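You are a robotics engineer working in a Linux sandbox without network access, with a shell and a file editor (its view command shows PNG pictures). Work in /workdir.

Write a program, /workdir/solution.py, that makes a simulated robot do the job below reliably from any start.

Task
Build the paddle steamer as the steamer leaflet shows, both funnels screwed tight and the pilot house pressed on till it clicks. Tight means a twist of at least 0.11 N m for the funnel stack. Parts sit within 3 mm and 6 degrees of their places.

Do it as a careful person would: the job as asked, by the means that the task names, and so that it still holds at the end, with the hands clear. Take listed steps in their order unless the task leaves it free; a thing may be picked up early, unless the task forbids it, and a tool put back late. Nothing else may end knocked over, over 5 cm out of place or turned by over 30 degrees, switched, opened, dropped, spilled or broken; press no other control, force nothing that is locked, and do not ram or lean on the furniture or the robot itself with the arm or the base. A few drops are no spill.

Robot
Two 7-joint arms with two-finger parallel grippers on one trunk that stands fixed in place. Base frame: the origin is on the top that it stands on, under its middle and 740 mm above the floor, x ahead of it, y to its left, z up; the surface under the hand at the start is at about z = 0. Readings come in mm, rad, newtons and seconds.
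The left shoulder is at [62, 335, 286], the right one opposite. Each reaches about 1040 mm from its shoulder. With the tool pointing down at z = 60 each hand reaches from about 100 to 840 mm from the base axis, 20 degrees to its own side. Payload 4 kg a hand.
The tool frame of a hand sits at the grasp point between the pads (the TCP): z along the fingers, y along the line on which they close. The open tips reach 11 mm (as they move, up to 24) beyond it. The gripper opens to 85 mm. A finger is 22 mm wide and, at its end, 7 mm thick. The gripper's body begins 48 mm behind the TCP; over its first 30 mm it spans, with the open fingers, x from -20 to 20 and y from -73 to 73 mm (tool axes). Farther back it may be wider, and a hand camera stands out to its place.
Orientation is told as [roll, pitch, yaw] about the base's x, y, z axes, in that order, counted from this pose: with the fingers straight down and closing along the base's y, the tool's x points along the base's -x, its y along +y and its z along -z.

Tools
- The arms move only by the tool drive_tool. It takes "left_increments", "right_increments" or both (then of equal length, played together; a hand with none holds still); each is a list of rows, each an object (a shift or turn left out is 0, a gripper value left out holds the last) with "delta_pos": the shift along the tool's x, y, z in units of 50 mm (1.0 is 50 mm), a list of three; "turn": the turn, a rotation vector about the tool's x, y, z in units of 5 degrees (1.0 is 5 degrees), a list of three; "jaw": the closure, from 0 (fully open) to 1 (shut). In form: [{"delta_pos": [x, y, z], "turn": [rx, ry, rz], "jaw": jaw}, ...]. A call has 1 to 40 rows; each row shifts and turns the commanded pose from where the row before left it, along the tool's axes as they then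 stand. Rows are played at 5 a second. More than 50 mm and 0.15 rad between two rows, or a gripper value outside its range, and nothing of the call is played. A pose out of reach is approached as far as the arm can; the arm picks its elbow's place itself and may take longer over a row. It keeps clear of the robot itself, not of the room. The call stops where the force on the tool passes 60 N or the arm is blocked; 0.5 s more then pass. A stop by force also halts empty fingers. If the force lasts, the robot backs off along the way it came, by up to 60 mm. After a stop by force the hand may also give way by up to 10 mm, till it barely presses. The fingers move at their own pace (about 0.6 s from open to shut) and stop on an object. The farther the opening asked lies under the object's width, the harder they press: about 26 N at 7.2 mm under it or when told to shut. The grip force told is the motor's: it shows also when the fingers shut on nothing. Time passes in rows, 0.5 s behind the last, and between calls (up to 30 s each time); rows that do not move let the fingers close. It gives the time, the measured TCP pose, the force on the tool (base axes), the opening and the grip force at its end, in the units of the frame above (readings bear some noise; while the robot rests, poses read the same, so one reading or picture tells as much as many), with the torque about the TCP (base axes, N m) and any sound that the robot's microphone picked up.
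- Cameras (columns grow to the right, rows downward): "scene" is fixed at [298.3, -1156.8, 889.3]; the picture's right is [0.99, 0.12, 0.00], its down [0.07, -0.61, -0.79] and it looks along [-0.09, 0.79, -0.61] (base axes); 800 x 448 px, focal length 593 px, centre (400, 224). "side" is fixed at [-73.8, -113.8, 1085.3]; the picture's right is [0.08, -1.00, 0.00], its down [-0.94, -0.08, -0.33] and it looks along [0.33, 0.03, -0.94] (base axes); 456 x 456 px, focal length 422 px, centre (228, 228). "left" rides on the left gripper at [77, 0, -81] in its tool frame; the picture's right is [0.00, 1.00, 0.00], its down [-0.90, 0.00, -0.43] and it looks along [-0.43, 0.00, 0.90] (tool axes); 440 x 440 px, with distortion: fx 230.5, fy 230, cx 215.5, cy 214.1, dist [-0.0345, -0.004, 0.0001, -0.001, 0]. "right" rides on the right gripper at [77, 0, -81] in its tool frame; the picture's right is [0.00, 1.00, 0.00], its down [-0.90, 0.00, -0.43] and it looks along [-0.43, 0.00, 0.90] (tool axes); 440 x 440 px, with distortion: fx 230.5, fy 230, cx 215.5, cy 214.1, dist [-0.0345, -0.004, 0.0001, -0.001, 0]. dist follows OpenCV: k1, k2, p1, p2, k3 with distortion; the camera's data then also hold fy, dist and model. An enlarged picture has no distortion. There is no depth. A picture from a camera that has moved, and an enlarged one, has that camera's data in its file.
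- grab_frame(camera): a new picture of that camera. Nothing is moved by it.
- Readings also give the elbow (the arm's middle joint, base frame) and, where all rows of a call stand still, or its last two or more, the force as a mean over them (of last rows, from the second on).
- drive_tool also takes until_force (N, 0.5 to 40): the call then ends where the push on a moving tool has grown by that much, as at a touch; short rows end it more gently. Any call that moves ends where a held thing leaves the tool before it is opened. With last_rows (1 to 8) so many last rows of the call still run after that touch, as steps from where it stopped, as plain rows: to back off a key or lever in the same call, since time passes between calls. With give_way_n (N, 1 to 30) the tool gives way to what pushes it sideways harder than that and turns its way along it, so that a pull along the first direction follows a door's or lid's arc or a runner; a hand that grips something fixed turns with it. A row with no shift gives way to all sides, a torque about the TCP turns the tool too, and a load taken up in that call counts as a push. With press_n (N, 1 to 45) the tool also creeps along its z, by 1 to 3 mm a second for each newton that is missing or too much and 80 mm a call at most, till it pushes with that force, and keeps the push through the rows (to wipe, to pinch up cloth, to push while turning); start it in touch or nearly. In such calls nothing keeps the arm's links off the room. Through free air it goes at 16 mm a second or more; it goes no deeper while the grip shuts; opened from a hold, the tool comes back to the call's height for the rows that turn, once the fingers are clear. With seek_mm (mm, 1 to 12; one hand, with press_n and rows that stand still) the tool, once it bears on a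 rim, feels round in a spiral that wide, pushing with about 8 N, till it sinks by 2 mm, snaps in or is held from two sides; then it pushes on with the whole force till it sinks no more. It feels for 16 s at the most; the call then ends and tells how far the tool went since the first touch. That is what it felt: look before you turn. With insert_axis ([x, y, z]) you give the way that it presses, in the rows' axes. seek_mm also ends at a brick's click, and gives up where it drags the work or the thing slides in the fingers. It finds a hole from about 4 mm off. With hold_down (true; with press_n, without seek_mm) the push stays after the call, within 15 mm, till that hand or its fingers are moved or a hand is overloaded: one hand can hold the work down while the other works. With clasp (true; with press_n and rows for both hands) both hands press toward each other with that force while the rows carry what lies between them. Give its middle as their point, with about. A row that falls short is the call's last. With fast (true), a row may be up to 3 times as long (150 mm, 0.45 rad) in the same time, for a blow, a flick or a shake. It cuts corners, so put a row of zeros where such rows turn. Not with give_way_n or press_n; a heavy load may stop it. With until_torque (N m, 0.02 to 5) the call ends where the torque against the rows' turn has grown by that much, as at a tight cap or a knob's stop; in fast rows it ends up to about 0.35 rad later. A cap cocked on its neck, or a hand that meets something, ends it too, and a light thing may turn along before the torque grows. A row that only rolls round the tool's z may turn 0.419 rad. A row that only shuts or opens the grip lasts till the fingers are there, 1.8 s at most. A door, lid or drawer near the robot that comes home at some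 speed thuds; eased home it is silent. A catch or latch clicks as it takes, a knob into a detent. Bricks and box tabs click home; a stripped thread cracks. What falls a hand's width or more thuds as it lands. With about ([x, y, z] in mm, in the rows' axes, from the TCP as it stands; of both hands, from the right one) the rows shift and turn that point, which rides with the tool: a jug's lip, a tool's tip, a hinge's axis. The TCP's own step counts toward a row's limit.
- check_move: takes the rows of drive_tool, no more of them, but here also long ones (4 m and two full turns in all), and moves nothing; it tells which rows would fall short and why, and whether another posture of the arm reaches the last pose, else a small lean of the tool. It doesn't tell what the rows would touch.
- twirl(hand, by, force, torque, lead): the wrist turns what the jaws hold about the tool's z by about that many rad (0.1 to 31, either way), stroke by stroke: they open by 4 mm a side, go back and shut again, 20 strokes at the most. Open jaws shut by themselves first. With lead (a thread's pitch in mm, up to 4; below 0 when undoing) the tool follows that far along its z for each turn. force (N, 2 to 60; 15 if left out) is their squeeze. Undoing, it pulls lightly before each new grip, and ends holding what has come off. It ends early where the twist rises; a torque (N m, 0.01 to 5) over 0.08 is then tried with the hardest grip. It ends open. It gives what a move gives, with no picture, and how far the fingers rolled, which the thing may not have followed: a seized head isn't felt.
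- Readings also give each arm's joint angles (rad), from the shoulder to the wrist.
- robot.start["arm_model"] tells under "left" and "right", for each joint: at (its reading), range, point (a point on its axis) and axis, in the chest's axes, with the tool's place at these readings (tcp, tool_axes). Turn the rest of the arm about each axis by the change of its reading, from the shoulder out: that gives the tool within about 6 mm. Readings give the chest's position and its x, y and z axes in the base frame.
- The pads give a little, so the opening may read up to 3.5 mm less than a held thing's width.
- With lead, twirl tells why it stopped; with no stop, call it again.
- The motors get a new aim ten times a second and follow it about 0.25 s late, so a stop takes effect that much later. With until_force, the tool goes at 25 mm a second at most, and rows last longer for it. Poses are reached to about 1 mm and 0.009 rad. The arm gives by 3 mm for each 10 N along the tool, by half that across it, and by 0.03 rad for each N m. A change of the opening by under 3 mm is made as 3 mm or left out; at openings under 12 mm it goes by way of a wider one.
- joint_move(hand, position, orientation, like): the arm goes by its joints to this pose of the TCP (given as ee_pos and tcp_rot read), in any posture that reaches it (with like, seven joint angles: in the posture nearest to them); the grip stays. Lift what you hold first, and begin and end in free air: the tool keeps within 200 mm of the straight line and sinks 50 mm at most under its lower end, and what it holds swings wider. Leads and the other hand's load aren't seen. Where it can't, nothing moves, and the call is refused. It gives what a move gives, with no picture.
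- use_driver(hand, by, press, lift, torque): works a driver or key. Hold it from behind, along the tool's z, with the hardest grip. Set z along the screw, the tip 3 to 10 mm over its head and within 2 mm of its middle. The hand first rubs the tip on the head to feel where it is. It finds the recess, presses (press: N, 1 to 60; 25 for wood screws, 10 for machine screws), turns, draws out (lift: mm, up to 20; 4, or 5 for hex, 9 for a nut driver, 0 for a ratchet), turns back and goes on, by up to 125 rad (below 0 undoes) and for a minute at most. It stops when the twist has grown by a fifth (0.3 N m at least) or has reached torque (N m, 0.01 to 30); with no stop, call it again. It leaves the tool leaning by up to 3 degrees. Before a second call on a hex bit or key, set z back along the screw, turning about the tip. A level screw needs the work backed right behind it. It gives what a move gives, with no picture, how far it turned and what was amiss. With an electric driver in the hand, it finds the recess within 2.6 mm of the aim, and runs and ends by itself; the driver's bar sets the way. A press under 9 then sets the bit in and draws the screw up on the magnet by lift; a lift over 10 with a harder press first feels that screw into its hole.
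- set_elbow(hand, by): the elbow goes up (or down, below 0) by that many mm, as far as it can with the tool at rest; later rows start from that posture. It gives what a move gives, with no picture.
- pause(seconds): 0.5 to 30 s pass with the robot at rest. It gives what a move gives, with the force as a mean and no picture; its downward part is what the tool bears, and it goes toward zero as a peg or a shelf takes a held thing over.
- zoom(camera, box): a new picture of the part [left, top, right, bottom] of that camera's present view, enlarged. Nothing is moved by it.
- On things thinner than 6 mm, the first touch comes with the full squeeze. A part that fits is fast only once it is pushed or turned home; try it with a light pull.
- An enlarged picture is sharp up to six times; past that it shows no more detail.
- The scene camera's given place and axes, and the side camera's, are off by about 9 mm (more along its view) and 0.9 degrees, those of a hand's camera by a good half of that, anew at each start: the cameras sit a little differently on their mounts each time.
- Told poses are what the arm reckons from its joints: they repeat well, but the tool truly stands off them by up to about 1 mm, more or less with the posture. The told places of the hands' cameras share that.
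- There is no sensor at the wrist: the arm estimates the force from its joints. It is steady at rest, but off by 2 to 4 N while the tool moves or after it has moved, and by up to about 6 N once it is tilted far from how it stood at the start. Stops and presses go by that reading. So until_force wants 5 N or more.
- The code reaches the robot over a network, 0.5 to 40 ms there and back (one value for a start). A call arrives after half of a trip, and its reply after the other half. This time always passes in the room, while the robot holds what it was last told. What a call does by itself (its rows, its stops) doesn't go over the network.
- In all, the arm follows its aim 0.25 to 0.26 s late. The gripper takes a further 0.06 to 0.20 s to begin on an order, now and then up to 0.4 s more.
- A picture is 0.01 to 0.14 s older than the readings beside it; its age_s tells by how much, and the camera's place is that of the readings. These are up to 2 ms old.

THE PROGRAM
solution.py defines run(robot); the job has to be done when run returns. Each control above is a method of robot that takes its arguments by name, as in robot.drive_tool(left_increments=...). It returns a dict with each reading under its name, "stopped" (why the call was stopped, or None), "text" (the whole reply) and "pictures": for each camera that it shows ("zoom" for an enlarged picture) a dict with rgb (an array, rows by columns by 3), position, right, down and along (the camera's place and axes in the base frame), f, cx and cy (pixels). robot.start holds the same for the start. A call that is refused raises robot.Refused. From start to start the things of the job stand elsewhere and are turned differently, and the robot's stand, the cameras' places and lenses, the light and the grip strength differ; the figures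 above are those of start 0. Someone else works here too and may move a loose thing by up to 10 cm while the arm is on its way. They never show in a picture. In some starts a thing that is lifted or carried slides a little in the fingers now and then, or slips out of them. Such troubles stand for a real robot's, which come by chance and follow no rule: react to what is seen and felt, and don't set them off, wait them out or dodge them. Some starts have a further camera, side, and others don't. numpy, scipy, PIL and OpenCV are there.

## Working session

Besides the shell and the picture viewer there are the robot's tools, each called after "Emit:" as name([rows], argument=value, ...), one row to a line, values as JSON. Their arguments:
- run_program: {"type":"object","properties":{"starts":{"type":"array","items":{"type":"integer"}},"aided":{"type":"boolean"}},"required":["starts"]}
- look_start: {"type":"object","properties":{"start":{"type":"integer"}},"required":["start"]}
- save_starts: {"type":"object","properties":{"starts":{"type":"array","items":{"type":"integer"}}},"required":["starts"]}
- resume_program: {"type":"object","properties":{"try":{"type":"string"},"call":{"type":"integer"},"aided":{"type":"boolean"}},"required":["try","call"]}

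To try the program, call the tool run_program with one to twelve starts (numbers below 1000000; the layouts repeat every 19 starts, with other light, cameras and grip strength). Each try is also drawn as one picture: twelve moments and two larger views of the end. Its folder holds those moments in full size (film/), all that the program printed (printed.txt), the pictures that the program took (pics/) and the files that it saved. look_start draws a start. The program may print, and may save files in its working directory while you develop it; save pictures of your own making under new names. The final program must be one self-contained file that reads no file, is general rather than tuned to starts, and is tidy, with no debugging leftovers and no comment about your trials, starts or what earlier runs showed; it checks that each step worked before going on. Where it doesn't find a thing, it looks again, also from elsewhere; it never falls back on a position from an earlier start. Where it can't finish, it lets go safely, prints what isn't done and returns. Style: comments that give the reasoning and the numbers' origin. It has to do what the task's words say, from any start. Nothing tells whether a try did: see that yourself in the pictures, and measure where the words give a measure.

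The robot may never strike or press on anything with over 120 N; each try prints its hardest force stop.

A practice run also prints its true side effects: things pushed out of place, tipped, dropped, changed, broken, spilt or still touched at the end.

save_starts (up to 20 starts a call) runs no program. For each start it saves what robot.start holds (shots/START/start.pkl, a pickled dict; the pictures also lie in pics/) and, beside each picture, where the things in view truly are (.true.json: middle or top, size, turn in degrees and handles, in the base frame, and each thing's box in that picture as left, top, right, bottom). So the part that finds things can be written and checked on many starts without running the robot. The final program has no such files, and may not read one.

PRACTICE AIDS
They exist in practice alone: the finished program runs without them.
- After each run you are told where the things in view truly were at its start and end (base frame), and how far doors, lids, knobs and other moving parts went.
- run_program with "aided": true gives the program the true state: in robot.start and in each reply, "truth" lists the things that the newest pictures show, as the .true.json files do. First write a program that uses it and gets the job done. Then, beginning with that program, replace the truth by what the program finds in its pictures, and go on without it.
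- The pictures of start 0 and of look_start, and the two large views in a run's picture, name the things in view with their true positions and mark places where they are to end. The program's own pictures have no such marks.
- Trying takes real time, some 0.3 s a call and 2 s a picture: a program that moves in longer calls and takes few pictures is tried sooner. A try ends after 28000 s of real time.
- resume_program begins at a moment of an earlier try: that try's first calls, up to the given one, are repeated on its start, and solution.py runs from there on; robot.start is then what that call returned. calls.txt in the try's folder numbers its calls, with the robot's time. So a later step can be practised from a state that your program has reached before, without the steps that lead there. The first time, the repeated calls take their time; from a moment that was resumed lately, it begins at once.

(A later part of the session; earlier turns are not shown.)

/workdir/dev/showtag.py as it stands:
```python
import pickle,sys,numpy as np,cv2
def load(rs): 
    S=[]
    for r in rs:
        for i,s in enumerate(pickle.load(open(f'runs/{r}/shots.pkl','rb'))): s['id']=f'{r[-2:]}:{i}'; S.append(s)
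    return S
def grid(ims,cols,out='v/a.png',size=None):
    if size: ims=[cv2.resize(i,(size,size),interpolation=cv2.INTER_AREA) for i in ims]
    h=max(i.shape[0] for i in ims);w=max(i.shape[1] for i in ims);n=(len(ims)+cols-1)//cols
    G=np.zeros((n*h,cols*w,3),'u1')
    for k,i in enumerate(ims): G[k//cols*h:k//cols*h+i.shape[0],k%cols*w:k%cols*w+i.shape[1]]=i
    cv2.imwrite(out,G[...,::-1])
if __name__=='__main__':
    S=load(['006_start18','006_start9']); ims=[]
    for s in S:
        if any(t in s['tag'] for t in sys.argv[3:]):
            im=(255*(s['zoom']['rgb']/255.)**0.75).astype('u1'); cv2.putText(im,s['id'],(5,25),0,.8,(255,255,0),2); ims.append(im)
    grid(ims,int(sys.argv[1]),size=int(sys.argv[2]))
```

```bash
cd /workdir; cat src/e_arm.py
```

```text
# ----------------------------------------------------------------------------------------------
# The robot: kinematics, the room that it takes up, and its moves.
# ----------------------------------------------------------------------------------------------

TOOL_DOWN = np.diag([-1.0, 1.0, -1.0])  # the tool's axes at roll = pitch = yaw = 0
CAMERA_MOUNT = pose([77, 0, -81], np.c_[Y, unit(np.array([-0.9, 0, -0.43])), unit(np.array([-0.43, 0, 0.9]))])
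FULL_OPEN = 85.0
SWIVELS = rad([0, -20, 20, -42, 42, -68, 68])  # the elbow's places to choose from; 0 is straight up
ELBOW_UP = np.array([0, 0.3, 0, 1.5, 0, 1.0, 0])
PARKED = np.array([0, -0.5, 0, 1.1, 0, 1.5, 0])  # folded up above its own foot, out of the other's way
LIMIT_MARGIN = 0.09  # rad kept from every joint's end


class Trouble(Exception):
    """A step did not go as planned; the caller looks again and tries anew."""


def tip_reach(gap):
    """How far the finger tips stand beyond the TCP: they swing on 57 mm links, from 11 mm (open) to 24."""
    return 24 - 57.15 + np.sqrt(57.15 ** 2 - (np.asarray(gap) / 2 - 5.3) ** 2)


def finger_balls(gap):
    """Rows (x, y, z, radius) in the tool frame. A pad is 22 x 37 mm and 7 thick at its end, 13 farther up."""
    tip, rows = tip_reach(gap), []
    for side in (-1, 1):
        for x in (-11, 0, 11):
            rows += [(x, side * (gap / 2 + y), tip, 0) for y in (0, 7)]
            rows += [(x, side * (gap / 2 + y), tip - z, 0) for y in (0, 13) for z in (7, 17, 27, 36)]
        knuckle, elbow = np.array([side * (gap / 2 + 16), tip - 49]), np.array([side * (48 + gap / 8), -62 - gap / 8])
        rows += [(x, *(knuckle + (elbow - knuckle) * t), 14) for x in (-5, 5) for t in (0, 0.5, 1)]
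    return np.array(rows, float)


# Palm, gripper body and wrist, plug box, camera with its bracket, and the wrist's housing.
BODY_BALLS = np.array([(0, y, -68, 20) for y in (-20, 0, 20)] + [(0, 0, z, 40) for z in (-112, -140, -175, -210, -250)]
                      + [(-40, 0, -88, 22), (-40, 0, -104, 22), (81, 0, -95, 24), (50, 0, -110, 15),
                         (58, 22, -165, 32), (58, -22, -165, 32)], float)
LINK_RADII = np.array([52, 52, 52, 60, 70, 55, 48, 45, 48, 58.0])  # five balls on each of upper arm and forearm


def hand_balls(gap):
    return np.vstack([finger_balls(gap), BODY_BALLS])


def hand_screen(gap):
    """The hand as its own camera sees it, a little enlarged."""
    tip = tip_reach(gap)
    screen = block([-23, -42, -100], [23, 42, -46])
    for side in (-1, 1):
        for x, inner, outer, z0, z1 in ((12, -0.5, 14.5, -38, 0.7), (20, -4, 32, -62, -36), (20, -30, 34, -90, -56)):
            ys = sorted([side * (gap / 2 + inner), side * (gap / 2 + outer)])
            screen += block([-x, ys[0], tip + z0], [x, ys[1], tip + z1])
    return screen


class Arm:
    """One arm: its model from robot.start, its latest readings and its camera's calibration."""

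    def __init__(self, start, name):
        self.name = name
        model = start["arm_model"][name]
        points = np.vstack([model["point"], model["tcp"]])
        axes, tool = unit(np.array(model["axis"])), np.array(model["tool_axes"]).T
        for i in reversed(range(7)):  # turn the model back to all joints at zero: the arm stands straight up
            back = rot(axes[i], -model["at"][i])
            points[i + 1:] = (points[i + 1:] - points[i]) @ back.T + points[i]
            axes[i + 1:], tool = axes[i + 1:] @ back.T, back @ tool
        self.points, self.axes, self.tool_axes = points + start["chest position"], np.round(axes), np.round(tool)
        self.low, self.high = np.array(model["range"]).T
        self.shoulder = np.array([*self.points[0, :2], self.points[1, 2]])
        self.side = np.sign(self.shoulder[1])
        self.foot = rod(self.shoulder * [1, 1, 0], self.shoulder, 50)
        self.column = self.foot + rod(self.shoulder - 70 * Z, self.shoulder + 50 * Z, 72)
        self.camera_error, self.balance = np.zeros(6), np.ones(3)
        self.load = np.zeros((0, 4))  # balls on the part that the hand holds, in the tool frame
        self.read(start)

    def read(self, reply):
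        if self.name + "_ee_pos" in reply:
            turn = Rotation.from_euler("xyz", reply[self.name + "_tcp_rot"]).as_matrix()
            self.tool = pose(reply[self.name + "_ee_pos"], turn @ TOOL_DOWN)
            self.joints = np.array(reply[self.name + "_joint angles"], float)
            self.gap = float(np.clip(reply[self.name + "_finger_gap"], 0, FULL_OPEN))
            self.force = np.array(reply[self.name + "_force"], float)
            self.moment = np.array(reply[self.name + "_moment"], float)

    def forward(self, q):
        """A point on each joint, the joints' axes and the tool's pose."""
        turn, points, axes = np.eye(3), [np.broadcast_to(self.points[0], q.shape[:-1] + (3,))], []
        for i in range(7):
            turn = turn @ rot(self.axes[i], q[..., i])
            axes.append(turn @ self.axes[i])
            points.append(points[-1] + turn @ (self.points[i + 1] - self.points[i]))
        return np.stack(points[:7], -2), np.stack(axes, -2), pose(points[7], turn @ self.tool_axes)

    def solve(self, tool, swivel):
        """Joint angles in closed form, leaving out the links' few mm of side offset. NaN: out of reach."""
        upper, fore, hand = np.diff(self.points[[1, 3, 5, 7], 2])
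        line = tool[..., :3, 3] - hand * tool[..., :3, 2] - self.shoulder
        length, line = norm(line), unit(line)
        bend = np.arccos(np.clip((length ** 2 - upper ** 2 - fore ** 2) / (2 * upper * fore), -1, 1))
        lift = np.arctan2(fore * np.sin(bend), upper + fore * np.cos(bend))[..., None]
        aside = unit(np.cross(Z, line))
        out = np.cos(swivel)[..., None] * np.cross(line, aside) + np.sin(swivel)[..., None] * aside
        z, y = line * np.cos(lift) + out * np.sin(lift), np.cross(out, line)
        shoulder = np.stack([np.cross(y, z), y, z], -1)
        wrist = np.swapaxes(shoulder @ rot(Y, bend), -1, -2) @ tool[..., :3, :3] @ self.tool_axes.T
        signs = self.axes.sum(1)

        def angles(m, joints):  # z-y-z angles; of the two solutions the one whose first joint is turned less
            t = np.stack([np.arctan2(m[..., 1, 2], m[..., 0, 2]), np.arccos(np.clip(m[..., 2, 2], -1, 1)),
                          np.arctan2(m[..., 2, 1], -m[..., 2, 0])], -1)
            flip = np.abs(t[..., :1]) > np.where(t[..., 1:2] > 0.6, 2.4, np.pi / 2)
            return np.where(flip, wrap(t * [1, -1, 1] + [np.pi, 0, np.pi]), t) * signs[joints]

        bend = np.where(bend > 0.25, bend, np.nan) + 0 * swivel
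        return np.concatenate([angles(shoulder, slice(0, 3)), bend[..., None], angles(wrist, slice(4, 7))], -1)

    def follow(self, q, tool, steps=5):
        """The posture near q that puts the tool at a pose (damped least squares)."""
        for _ in range(steps):
            points, axes, now = self.forward(q)
            rows = np.concatenate([np.cross(axes, now[..., None, :3, 3] - points) / 300, axes], -1)
            error = difference(tool, now) / [300, 300, 300, 1, 1, 1]
            normal = np.swapaxes(rows, -1, -2) @ rows + 1e-4 * np.eye(6)
            q = q + np.clip((rows @ np.linalg.solve(normal, error[..., None]))[..., 0], -0.4, 0.4)
        return q

    def slack(self, q):
        return np.minimum(q - self.low, self.high - q).min(-1)

    def link_balls(self, points):
        t = np.linspace(0.2, 1, 5)[:, None]
        return np.concatenate([points[..., [a], :] * (1 - t) + points[..., [b], :] * t for a, b in ((1, 3), (3, 5))], -2)

    def body(self):
        """The arm as it stands now, as an obstacle for the other one."""
        p, tool = self.forward(self.joints)[0], self.tool
        reach = max([tip_reach(self.gap), *(self.load[:, 2] + self.load[:, 3])])
        return (self.column + rod(p[1], p[3] + 60 * unit(p[3] - p[1]), 72) + rod(p[3], p[5] + 55 * unit(p[5] - p[3]), 62)
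                + rod(p[5], tool[:3, 3] - 130 * tool[:3, 2], 52)
                + (block([-58, -55, -200], [102, 55, -72]) + block([-22, -75, -90], [22, 75, reach])).at(tool))

    def hand_clearance(self, tool, balls, solids):
        return (solids + self.column).clearance(apply(tool, balls[:, :3]), balls[:, 3]).min(-1)

    def link_clearance(self, q, solids):
        """Clearance of upper arm and forearm from the solids, and of the hand from its own upper arm."""
        points, _, tool = self.forward(q)
        links = self.link_balls(points)
        own = norm(apply(tool, BODY_BALLS[:, :3])[..., None, :] - links[..., None, :5, :])
        own = (own - BODY_BALLS[:, 3:] - LINK_RADII[:5]).min((-1, -2))
        return np.minimum(solids.clearance(links, LINK_RADII).min(-1), own)

    def postures(self, strokes, solids, start=None):
        """For each stroke (tool poses along a short straight move) the best posture at its first pose, and
        a cost that counts joint travel, swivel and nearness to limits; infinite where there is none."""
        start = self.joints if start is None else start
        q = self.solve(strokes[:, None], SWIVELS[:, None])
        with np.errstate(invalid="ignore"):
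            slack = self.slack(q).min(-1)
            good = (slack > LIMIT_MARGIN) & (np.abs(q - q[:, :, :1]).max((-1, -2)) < 1.0)
        cost = np.full(good.shape, np.inf)
        if good.any():
            room = self.link_clearance(q[good], solids).min(-1)
            travel = np.abs(q[:, :, 0] - np.reshape(start, (-1, 1, 7)))[good].max(-1)
            straight_wrist = np.maximum(0.35 - np.abs(q[good][..., 5]).min(-1), 0)
            cost[good] = np.where(room > 15, 0.25 * travel + 0.3 * np.abs(SWIVELS * good)[good] + 3 * straight_wrist
                                  + 3 * np.maximum(0.3 - slack[good], 0) + (40 - np.minimum(room, 40)) / 50, np.inf)
        best, rows = cost.argmin(1), np.arange(len(strokes))
        return q[rows, best, 0], cost[rows, best]

    def route(self, goal, solids):
        """Postures to pass, with straight lines in joint space between them, or None."""
        balls = np.vstack([hand_balls(self.gap), self.load])

        def clearance(q):
            return np.minimum(self.link_clearance(q, solids), self.hand_clearance(self.forward(q)[2], balls, solids))

        ends = np.array([self.joints, goal])
        end_room, known = clearance(ends), {}

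        def free(a, b):
            if (a.tobytes(), b.tobytes()) not in known:
                q = np.linspace(a, b, int(np.abs(a - b).max() / 0.035) + 3)
                # Ask for 25 mm, but less close to an end that has less itself.
                wanted = np.minimum(25, (end_room - 2 + 40 * np.abs(q[:, None] - ends).max(-1)).min(-1))
                known[a.tobytes(), b.tobytes()] = bool((clearance(q) > wanted).all())
            return known[a.tobytes(), b.tobytes()]

        def stops(q):
            tool = self.forward(q)[2]
            back = [shifted(tool, way) for way in (60 * Z, 150 * Z, -90 * tool[:3, 2], [-80, 0, 200])]
            heading = np.arctan2(*(tool[:3, 3] - self.shoulder)[1::-1]) * self.axes[0, 2]
            found = [*self.follow(np.tile(q, (4, 1)), np.array(back), 8), np.r_[heading, -0.2, 0, 1.75, 0, 1.3, q[6]],
                     np.r_[PARKED[:6], q[6]]]
            return [[]] + [[stop] for stop in found if self.slack(stop) > LIMIT_MARGIN]

        routes = [[self.joints, *a, *b, goal] for a in stops(self.joints) for b in stops(goal)]
        for route in sorted(routes, key=lambda r: (np.abs(np.diff(r, axis=0)).max(1) + 0.3).sum()):
            if all(free(a, b) for a, b in zip(route, route[1:])):
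                return route[1:]
        return None


class Robot:
    """The robot's controls, with poses in the base frame."""

    def __init__(self, robot):
        self.robot = robot
        self.arms = [Arm(robot.start, name) for name in ("left", "right")]

    def other(self, arm):
        return self.arms[arm is self.arms[0]]

    def call(self, control, **arguments):
        try:
            reply = getattr(self.robot, control)(**arguments)
        except self.robot.Refused as refusal:
            raise Trouble(f"{control} was refused: {refusal}") from None
        for arm in self.arms:
            arm.read(reply)
        return reply

    def swing_to(self, arm, goal):
        """Along a straight line in joint space. Long lines go in parts, so that joint_move, which keeps
        the tool near a straight line in space, has no cause to take another way."""
        while True:
            q = np.linspace(arm.joints, goal, 21)
            path = arm.forward(q)[2][:, :3, 3]
            last = 20
            while last > 2 and (norm(path[:last + 1] - np.linspace(path[0], path[last], last + 1)).max() > 110
                                or path[:last + 1, 2].min() < min(path[0, 2], path[last, 2]) - 30):
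                last -= 2
            tool = arm.forward(q[last])[2]
            angles = Rotation.from_matrix(tool[:3, :3] @ TOOL_DOWN).as_euler("xyz")
            reply = self.call("joint_move", hand=arm.name, position=tool[:3, 3].tolist(), orientation=angles.tolist(),
                              like=q[last].tolist())
            if reply["stopped"] or norm(arm.tool[:3, 3] - tool[:3, 3]) > 6:
                raise Trouble(f"the {arm.name} arm was stopped on its way: {reply['stopped']}")
            if last == 20:
                return

    def drive(self, arm, *tools, step=20.0, gap=None, **options):
        """Straight through the given tool poses, by step mm a row."""
        rows, now = [], arm.tool
        for tool in tools:
            change, start = difference(tool, now), now
            count = int(max(norm(change[:3]) / step, norm(change[3:]) / 0.1)) + 1
            for k in range(1, count + 1):
                following = nudged(start, change * k / count)
                move = inverse(now) @ following
                rows.append({"delta_pos": (move[:3, 3] / 50).tolist(),
                             "turn": (Rotation.from_matrix(move[:3, :3]).as_rotvec(degrees=True) / 5).tolist()})
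                now = following
        if gap is not None:
            rows[0]["jaw"] = float(np.clip(1 - gap / FULL_OPEN, 0, 1))
        for first in range(0, len(rows), 40):
            reply = self.call("drive_tool", **{arm.name + "_increments": rows[first:first + 40]}, **options)
            if reply["stopped"]:
                break
        return reply

    def jaws(self, arm, gap):
        jaw = float(np.clip(1 - gap / FULL_OPEN, 0, 1))
        return self.call("drive_tool", **{arm.name + "_increments": [{"jaw": jaw}]})
```

```bash
cd /workdir; cat src/f_world.py; cat dev/lib.py dev/t4.py dev/t1.py dev/collect.py
```

```text
# ----------------------------------------------------------------------------------------------
# The world: the room round the table, and where the things on it lie.
# ----------------------------------------------------------------------------------------------

FAR = 3000
POLE = rod(np.zeros(3), np.array([-200, 0, 800.0]), 45) + block([-75, -45, 0], [80, 45, 125])  # between the arms


def room_solids(left, right, back, leaflets=()):
    """The table, a wall on the left and at the back, the saw table on the right (200 mm high with its
    boxes, more at its mitre gauge) and leaflets that lean back by 27 degrees."""
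    solids = (POLE + block([-FAR, -FAR, -FAR], [FAR, FAR, 0]) + block([-FAR, left, 0], [FAR, FAR, FAR])
              + block([back, -FAR, 0], [FAR, FAR, FAR]) + block([-FAR, -FAR, 0], [FAR, right, 200])
              + block([-FAR, -FAR, 0], [120, right - 30, 250]))
    for foot, half in leaflets:
        solids += block([0, -half, 0], [200, half, 300]).at(foot @ pose(axes=rot(Y, rad(27))))
    return solids


# Till the room has been seen: keep high above the table, and within what any stand of the robot leaves free.
UNSEEN_ROOM = room_solids(545, -440, 660, [(pose([440, 0, 0]), FAR)])
UNSEEN_THINGS = block([-FAR, -FAR, 0], [FAR, FAR, 115])


def measure_room(views):
    """The room, from a plan of the table top that is put together from the views."""
    cell = 2.0
    xs, ys = np.arange(130, 580, cell), np.arange(-800, 900, cell)
    ground = np.stack(np.meshgrid(xs, ys, [0], indexing="ij"), -1)[:, :, 0]
    plan = np.zeros((3, len(xs), len(ys)))
    for view in views:
        pixels, _ = view.project(ground)
        shows, paints = view.shows(pixels), view.paints[view.cells(pixels)]
        plan += np.array([paints[..., TABLE], paints[..., [WHITE, WOOD]].max(-1), np.ones(shows.shape)]) * shows
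    green, paper = plan[:2] / np.maximum(plan[2], 1)
    strips = ys[ndimage.median_filter(green[xs < 430].mean(0), 7) > 0.35]
    if len(strips) * cell < 150:
        raise Trouble("the table's edges were not seen")
    # A leaflet's foot is a line 420 mm long, nearly along y, with paper behind it and none in front.
    step = ndimage.correlate1d(paper, np.r_[-np.ones(3), 0, np.ones(3)] / 3, axis=0)
    step *= np.outer(xs > 380, (ys > strips.min()) & (ys < strips.max()))
    slopes = np.linspace(-0.08, 0.08, 21)
    lines = np.array([ndimage.uniform_filter1d(
        cv2.warpAffine(step, np.array([[1, 0, 0], [-slope, 1, slope * len(ys) / 2]]), step.shape[::-1]),
        int(420 / cell), axis=1, mode="constant") for slope in slopes])
    leaflets = []
    while lines.max() > 0.3:
        k, i, j = np.unravel_index(lines.argmax(), lines.shape)
        foot = [xs[i] + slopes[k] * (j - len(ys) / 2) * cell, ys[j], 0]
        leaflets.append((pose(foot, rot(Z, -slopes[k])), 235))
        lines[:, :, np.abs(ys - ys[j]) < 380] = 0
    back = max([foot[0, 3] + 190 for foot, _ in leaflets], default=600)
    return room_solids(strips.max() - 3, strips.min() - 3, back, leaflets)


class Thing:
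    """A part or a board, where it was last seen, and the views that show it there."""

    def __init__(self, kind, T, views=()):
        self.kind, self.pose, self.views = kind, T, list(views)
        self.seat = None  # its pose in the hull's frame, once it is built in

    @property
    def middle(self):
        return apply(self.pose, self.kind.shape.middle[None])[0]

    @property
    def solids(self):
        return self.kind.shape.solids.at(self.pose)


def solids_of(things):
    return sum((thing.solids for thing in things), Solids())


def showing(views, shape, T):
    """The views that have some of the shape in them."""
    return [view for view in views if view.shows(view.project(apply(T, shape.corners[::7]))[0], 6).mean() > 0.12]


def levelled(kind, T):
    """T tipped onto the nearest way of resting, if that is near; a round thing rests on any side."""
    up = T[2, :3]
    ups = np.array([up for ups in kind.rests for up in ups])
    if kind.round:
        ups = np.array([Z, -Z, unit(up * [1, 1, 0])])
    if kind is WHEEL:
        ups = rot(Y, rad(np.arange(0, 360, 45))) @ Z
    rest = ups[(ups @ up).argmax()]
    if degrees_between(rest, up) > 25:
        return T
    middle = pose(kind.shape.middle)
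    return pose((T @ middle)[:3, 3], swing(T[:3, :3] @ rest, Z) @ T[:3, :3]) @ inverse(middle)


def support(kind, T, share, views, masks):
    """How well a fitted pose is borne out, or 0 if it isn't. A true pose has 0.55 to 0.95 of its edges, and
    its main paint and any red show in their places."""
    score, seen, matched = paint_match(kind.shape, T[None], views, masks, 500)
    seen, matched = seen[0], matched[0]
    plain = (seen > 0.04 * seen.sum()) & np.isin(np.arange(len(seen)), [kind.colour, RED])
    if share < 0.5 or seen.sum() < 0.05 * kind.shape.areas.sum() or (matched < 0.25 * seen)[plain].any():
        return 0.0
    return share + 0.3 * score[0] / seen.sum() if score[0] > 0 else 0.0


def find(kind, views, known, room, rng):
    """Looks through the views for a thing of this kind that is none of the known ones."""
    shape, masks = kind.shape, [view.unexplained(known, kind) for view in views]

    def judge(poses):
        # Nothing reaches into the table or a wall, and few things lie higher than a board's rails.
        floor = (poses[:, 2, :3] @ shape.corners[::5].T).min(1) + poses[:, 2, 3]
        odd = np.maximum(-floor - 1, 0) / 10 + np.clip(floor - 17, 0, 10) / 100
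        odd += 10 * (room.clearance(apply(poses, shape.middle[None])[:, 0]) < 1)
        return paint_match(shape, poses, views, masks)[0] - odd * shape.areas.sum() / 4

    poses = guesses(kind, views, masks, rng)
    if not len(poses):
        return None
    others, best, found = solids_of(known), 0.0, None
    for start in [T @ turn for T in climb(shape, poses, judge, rng)[:3] for turn in kind.alike]:
        near = showing(views, shape, start)
        if near:
            prior = belief(levelled(kind, start), 10, [0.05, 0.05, 0.3])
            T, share = fit(shape, start, near, 2 + shape.radius / 20, others, prior, ground=room + others)
            # From above, a block looks much the same either way up; it is far more often upright.
            merit = support(kind, T, share, views, masks) * (1 + 0.04 * T[2, 2] * (kind in (SALOON, BERTH)))
            if DEBUG: print(kind.name, apply(T, shape.middle[None])[0], Rotation.from_matrix(T[:3,:3]).as_euler('ZYZ',degrees=True), round(share,2), round(merit,2), [(i,int(a),int(b)) for i,(a,b) in enumerate(zip(*[x[0] for x in paint_match(shape, T[None], views, masks, 500)[1:]])) if a>0])
            if merit > best:
                best, found = merit, Thing(kind, T, near)
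    return found

DEBUG=False
# Large things are looked for first, so that their colours can't pass for a small one's.
KIT = [HULL, SALOON, DECK, BERTH, ROOF, WHEEL, TRAY, TRAY, HOUSE, FUNNEL, FUNNEL, BARREL, BARREL, FLAGSTAFF]
import sys,pickle,glob,time,json,os;sys.path.insert(0,'/workdir/dev')
for _f in sorted(glob.glob('/workdir/src/*.py')): exec(compile(open(_f).read(),_f,'exec'))
from showtag import grid
np.set_printoptions(precision=2,suppress=True,linewidth=200)
RUNS=sorted(glob.glob('/workdir/runs/00[89]_*'))
KINDS={'steamer hull':HULL,'saloon block':SALOON,'promenade deck':DECK,'berth block':BERTH,'steamer roof':ROOF,'paddle wheel':WHEEL,'toy barrel':BARREL,'toy flagstaff':FLAGSTAFF,'funnel stack':FUNNEL,'pilot house':HOUSE,'fittings board':TRAY,'deck board':TRAY}
def loadviews(r):
    n=int(r.split('start')[1]);st=pickle.load(open(f'/workdir/shots/{n%19}/start.pkl','rb'));arms={h:Arm(st,h) for h in ('left','right')};out=[];last=None
    for a in arms.values(): a.joints=PARKED.copy();a.tool=a.forward(a.joints)[2]
    for s in pickle.load(open(r+'/shots.pkl','rb')):
        a=arms[s['hand']]
        if np.abs(a.joints-s['q']).max()>.01: a.tool=pose(*s['pose']);a.joints=np.array(s['q'])
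        a.gap=s['gap'];v=View(a,s['zoom'],arms['left'].column+arms['right'].column);v.tag=s['tag'];out.append(v)
    for a in arms.values(): a.balance=colour_balance([v for v in out if v.arm is a and v.tag=='tile'])
    return arms,out,pickle.load(open(r+'/truth.pkl','rb'))
def overlay(v,items,k=1,gamma=.8,crop=None):
    im=(255*(v.rgb/255.)**gamma).astype('u1');im=cv2.resize(im,None,fx=k,fy=k,interpolation=2)
    for sh,T in items:
        m=v.edges(sh,T,1,Solids())
        if m is None: continue
        for u in v.project(m[0])[0]: cv2.circle(im,tuple(int(x) for x in ((u+.5)*k-.5)*16),10,(0,255,255),-1,cv2.LINE_AA,4)
    return im
exec(open('/workdir/dev/lib.py').read())
cal=pickle.load(open('dev/cal.pkl','rb'));rng=np.random.default_rng(0);W={};IM=[]
for r in RUNS:
    if len(sys.argv)>1 and r[-2:] not in sys.argv[1:]: continue
    arms,V,T=loadviews(r);V=[v for v in V if v.tag=='tile'];t0=time.time()
    for h,a in arms.items(): a.camera_error=cal[r,h][0]
    room=measure_room(V);row=[f"L{room.poses[3,1,3]-room.halves[3,1]:.0f} R{room.poses[5,1,3]+room.halves[5,1]:.0f}"]
    row+=[str(len(room.poses)-7)]
    for v in V: v.screen+=room
    known=[]
    for K in KIT:
        DEBUG=K.name==os.environ.get('K');th=find(K,V,known,room,rng)
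        if th is None: row.append('MISS '+K.name);continue
        known.append(th);ts=[t for t in T if KINDS.get(t['name']) is K]
        if not ts: continue
        t=min(ts,key=lambda t:norm(th.middle-t['centre']));e=th.middle-t['centre'];R=th.pose[:3,:3];tilt=degrees_between(R[:,2],Z);dy=np.degrees(wrap(np.arctan2(R[1,0],R[0,0])-rad(t['yaw'])))
        if K.round or t['tilt']>30 and K is not WHEEL: dy=0
        if K is HOUSE: dy=(dy+45)%90-45
        if K is WHEEL: dy=(dy+90)%180-90
        dt=tilt-t['tilt'] if K is not BARREL and K is not WHEEL else ((tilt-t['tilt']+22)%45-22) if K is WHEEL else abs(tilt-90)-abs(t['tilt']-90)
        if (norm(e)>3.5 and not(K is TRAY and norm(e)>200)) or abs(dy)>4 and norm(e)<200 or abs(dt)>4: row.append(f'{K.name}{e.round()} yaw{dy:.0f} tilt{tilt:.0f}/{t["tilt"]}')
    if len(sys.argv)>1: IM+=[overlay(v,[(t.kind.shape,t.pose) for t in known]) for v in V]
    W[r]=(room,[(list(KINDS.values()).index(t.kind),t.pose) for t in known])
    print(r[-2:],' '.join(row),f'{time.time()-t0:.0f}s',flush=True)
if len(sys.argv)==1: pickle.dump({k:((v[0].poses,v[0].halves,v[0].round),v[1]) for k,v in W.items()},open('dev/worlds.pkl','wb'))
else: grid(IM,4)
exec(open('/workdir/dev/lib.py').read())
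out={}
for r in RUNS:
    arms,V,T=loadviews(r);t=[t for t in T if 'hull' in t['name']][0];Tt=pose([*t['centre'][:2],0],rot(Z,rad(t['yaw'])));t0=time.time();row=[]
    for h,a in arms.items():
        vs=[v for v in V if v.arm is a and v.tag=='hull']
        T0=nudged(Tt,np.array([6,-6,0,0,0,.025]))
        Th,sh=fit(HULL.shape,T0,vs,16,Solids(),belief(T0,[50,50,.5],[.002,.002,1]),calibrate=True)
        g=[]
        for v in V:
            if v.arm is a:
                p=v.rgb.reshape(-1,3).astype(float);k=(p[:,1]>1.08*p[:,0])&(p[:,1]>1.12*p[:,2])&(p[:,1]>50);g.append(np.median(p[k],0) if k.sum()>5000 else np.full(3,np.nan))
        g=np.array(g);row.append(f"{difference(Th,Tt)*[1,1,1,57,57,57]} {sh:.2f} ");out[r,h]=(a.camera_error,Th)
    print(r[-2:],' | '.join(row),f'{time.time()-t0:.1f}s')
pickle.dump(out,open('dev/cal.pkl','wb'))
import pickle,time
def run(robot):
    R=Robot(robot);T=robot.start['truth'];shots=[]
    d=[0,100,200,0,150,100,100,150,50,200,100,0,0,150,0,200,200,0,200][LAY(T)]
    hull=[t for t in T if t['name']=='steamer hull'][0];Th=pose([*hull['centre'][:2],0],rot(Z,rad(hull['yaw'])))
    Rl=rot(Y,rad(27))
    room=block([-900,-2000,-100],[2000,2000,115])+block([-900,550+d,0],[2000,2000,2000])+block([660,-2000,0],[2000,2000,2000])+block([-900,-2000,0],[2000,-640+d,200])+rod(np.array([0,0,0.]),np.array([-200,0,800.]),45)
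    lx=440 if LAY(T)==7 else 485
    room+=block([0,-2000,0],[200,2000,300]).at(pose([lx,0,0],Rl))
    def go(a,q):
        r=a.route(q,room+R.other(a).body())
        if r is None: raise Trouble('no route')
        for x in r: R.swing_to(a,x)
    def to(a,tools,extra=0):
        S=room+R.other(a).body();q,c=a.postures(tools[:,None],S);c=c+extra+np.where(a.hand_clearance(tools,hand_balls(85),S)>15,0,np.inf)
        for i in np.argsort(c)[:4]:
            if c[i]<np.inf:
                try: go(a,a.follow(q[i],tools[i]));return True
                except Trouble as e: print(e)
        print('no pose')
    def snap(a,box,tag):
        z=R.call('zoom',camera=a.name,box=[float(x) for x in box])['pictures']['zoom']
        shots.append(dict(tag=tag,hand=a.name,pose=(a.tool[:3,3],a.tool[:3,:3]),q=a.joints,gap=a.gap,zoom=z))
    def snapat(a,P,r,tag):
        p=apply(inverse(a.tool@CAMERA_MOUNT),P[None])[0];u=p[:2]/p[2]*230+215;r=np.clip(r*230/p[2],37,220);u=np.clip(u,r,440-r);snap(a,[*(u-r),*(u+r)],tag)
    for a in R.arms:
        R.drive(a,shifted(a.tool,[-30,0,60]),step=45)
    for a in R.arms: go(a,np.r_[PARKED[:6],a.joints[6]*.5])
    for a in R.arms:
        for y in ((410,170) if a.side>0 else (-370,-100)):
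            tools=np.array([pose([330,y,370],rot(Z,rad(180))@rot(Y,rad(p))@TOOL_DOWN) for p in (0,8)])
            if to(a,tools,np.array([0,1.])):
                for b in ([0,15,225,240],[215,15,440,240]): snap(a,b,'tile')
        for k,(az,el) in enumerate(((0,88),(90,58),(180,58),(270,58))):
            c=apply(Th,np.array([[0,0,40.]]))[0];az=rad(az+hull['yaw']);v=np.array([np.cos(rad(el))*np.cos(az),np.cos(rad(el))*np.sin(az),np.sin(rad(el))])
            tools=np.array([pose(c+v*270,swing(Z,-v)@rot(Z,r)@rot(X,-.2))@inverse(CAMERA_MOUNT) for r in rad(np.arange(0,360,30))])
            want=[0,-1.5,0,1.5][k]
            q=a.solve(tools,np.zeros(len(tools)))
            if to(a,tools,np.nan_to_num(np.abs(q[:,6]-want))):
                for x in (-100,0,100): snapat(a,apply(Th,np.array([[x,0,40.]]))[0],70,'hull')
        go(a,np.r_[PARKED[:6],a.joints[6]*.5])
    pickle.dump(T,open('truth.pkl','wb'));pickle.dump(shots,open('shots.pkl','wb'))

def LAY(T):
    h=[t for t in T if t['name']=='steamer hull'][0]
    return int(np.argmin(norm(np.array([[313.0, -46.0, -171.0], [267.0, 79.0, -157.0], [266.0, 126.0, 30.0], [265.0, -18.0, -121.0], [308.0, 94.0, 29.0], [274.0, 35.0, -158.0], [267.0, 60.0, 159.0], [224.0, 123.0, 153.0], [259.0, 10.0, -156.0], [324.0, 147.0, -148.0], [255.0, 72.0, 19.0], [244.0, -80.0, -23.0], [300.0, -44.0, -86.0], [314.0, 134.0, -128.0], [295.0, -8.0, 36.0], [303.0, 165.0, 32.0], [288.0, 149.0, 28.0], [272.0, -48.0, 119.0], [275.0, 140.0, -29.0]])-(h['centre'][:2]+[h['yaw']]))))
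```

```bash
cd /workdir; cat dev/showtag.py; ls runs runs/008_start38 start0/pics; python3 -c "
import pickle
T=pickle.load(open('runs/008_start38/truth.pkl','rb'))
for t in T: print(t)
"
```

```text
import pickle,sys,numpy as np,cv2
def load(rs): 
    S=[]
    for r in rs:
        for i,s in enumerate(pickle.load(open(f'runs/{r}/shots.pkl','rb'))): s['id']=f'{r[-2:]}:{i}'; S.append(s)
    return S
def grid(ims,cols,out='v/a.png',size=None):
    if size: ims=[cv2.resize(i,(size,size),interpolation=cv2.INTER_AREA) for i in ims]
    h=max(i.shape[0] for i in ims);w=max(i.shape[1] for i in ims);n=(len(ims)+cols-1)//cols
    G=np.zeros((n*h,cols*w,3),'u1')
    for k,i in enumerate(ims): G[k//cols*h:k//cols*h+i.shape[0],k%cols*w:k%cols*w+i.shape[1]]=i
    cv2.imwrite(out,G[...,::-1])
if __name__=='__main__':
    S=load(['006_start18','006_start9']); ims=[]
    for s in S:
        if any(t in s['tag'] for t in sys.argv[3:]):
            im=(255*(s['zoom']['rgb']/255.)**0.75).astype('u1'); cv2.putText(im,s['id'],(5,25),0,.8,(255,255,0),2); ims.append(im)
    grid(ims,int(sys.argv[1]),size=int(sys.argv[2]))
runs:
002_start0
003_start0
004_start0
005_start18
006_start18
006_start9
007_start19
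007_start20
007_start28
008_start38
008_start39
008_start40
008_start41
008_start42
008_start43
008_start44
008_start45
008_start46
008_start47
008_start48
008_start49
009_start50
009_start51
009_start52
009_start53
009_start54
009_start55
009_start56

runs/008_start38:
calls.txt
film
film.png
pics
printed.txt
shots.pkl
solution.py
truth.pkl

start0/pics:
000_left.json
000_left.png
000_right.json
000_right.png
000_scene.json
000_scene.png
000_side.json
000_side.png
{'name': 'steamer hull', 'centre': [313.0, -46.0, 54.0], 'size': [320.0, 76.0, 108.0], 'yaw': -171.0, 'tilt': 0, 'foot_top_z': [0.0, 108.0]}
{'name': 'saloon block', 'centre': [179.0, 346.0, 24.0], 'size': [140.0, 52.0, 30.0], 'yaw': -79.0, 'tilt': 0, 'foot_top_z': [9.0, 39.0]}
{'name': 'promenade deck', 'centre': [300.0, 271.0, 21.0], 'size': [165.0, 60.0, 8.0], 'yaw': -93.0, 'tilt': 0, 'foot_top_z': [17.0, 25.0]}
{'name': 'berth block', 'centre': [211.0, -451.0, 22.0], 'size': [124.0, 42.0, 26.0], 'yaw': -110.0, 'tilt': 0, 'foot_top_z': [9.0, 35.0]}
{'name': 'steamer roof', 'centre': [313.0, -361.0, 26.0], 'size': [150.0, 56.0, 17.0], 'yaw': -95.0, 'tilt': 0, 'foot_top_z': [17.0, 34.0]}
{'name': 'paddle wheel', 'centre': [419.0, 279.0, 33.0], 'size': [48.0, 76.0, 48.0], 'yaw': 34.0, 'tilt': 0, 'foot_top_z': [9.0, 57.0]}
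{'name': 'toy barrel', 'centre': [330.0, 400.0, 24.0], 'size': [22.0, 22.0, 30.0], 'yaw': -171.0, 'tilt': 0, 'foot_top_z': [9.0, 39.0]}
{'name': 'toy barrel', 'centre': [201.0, 228.0, 24.0], 'size': [22.0, 22.0, 30.0], 'yaw': -26.0, 'tilt': 0, 'foot_top_z': [9.0, 39.0]}
{'name': 'toy flagstaff', 'centre': [328.0, -252.0, 44.0], 'size': [31.0, 14.0, 70.0], 'yaw': -172.0, 'tilt': 0, 'foot_top_z': [9.0, 79.0]}
{'name': 'funnel stack', 'centre': [274.0, -229.0, 20.0], 'size': [26.0, 26.0, 53.0], 'yaw': 165.0, 'tilt': 91, 'foot_top_z': [4.0, 36.0]}
{'name': 'funnel stack', 'centre': [436.0, -267.0, 21.0], 'size': [26.0, 26.0, 53.0], 'yaw': 160.0, 'tilt': 87, 'foot_top_z': [2.0, 39.0]}
{'name': 'pilot house', 'centre': [346.0, -515.0, 14.0], 'size': [30.0, 30.0, 30.0], 'yaw': -161.0, 'tilt': 86, 'foot_top_z': [-2.0, 30.0]}
{'name': 'tower leaflet', 'centre': [604.0, -275.0, 133.0], 'size': [420.0, 193.0, 265.0], 'yaw': -90.0, 'tilt': 0, 'foot_top_z': [0.0, 265.0]}
{'name': 'steamer leaflet', 'centre': [604.0, 185.0, 133.0], 'size': [420.0, 193.0, 265.0], 'yaw': -90.0, 'tilt': 0, 'foot_top_z': [0.0, 265.0]}
{'name': 'fittings board', 'centre': [319.0, -357.0, 9.0], 'size': [260.0, 280.0, 17.0], 'yaw': -95.0, 'tilt': 0, 'foot_top_z': [0.0, 17.0]}
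{'name': 'deck board', 'centre': [305.0, 274.0, 9.0], 'size': [260.0, 280.0, 17.0], 'yaw': -93.0, 'tilt': 0, 'foot_top_z': [0.0, 17.0]}
```

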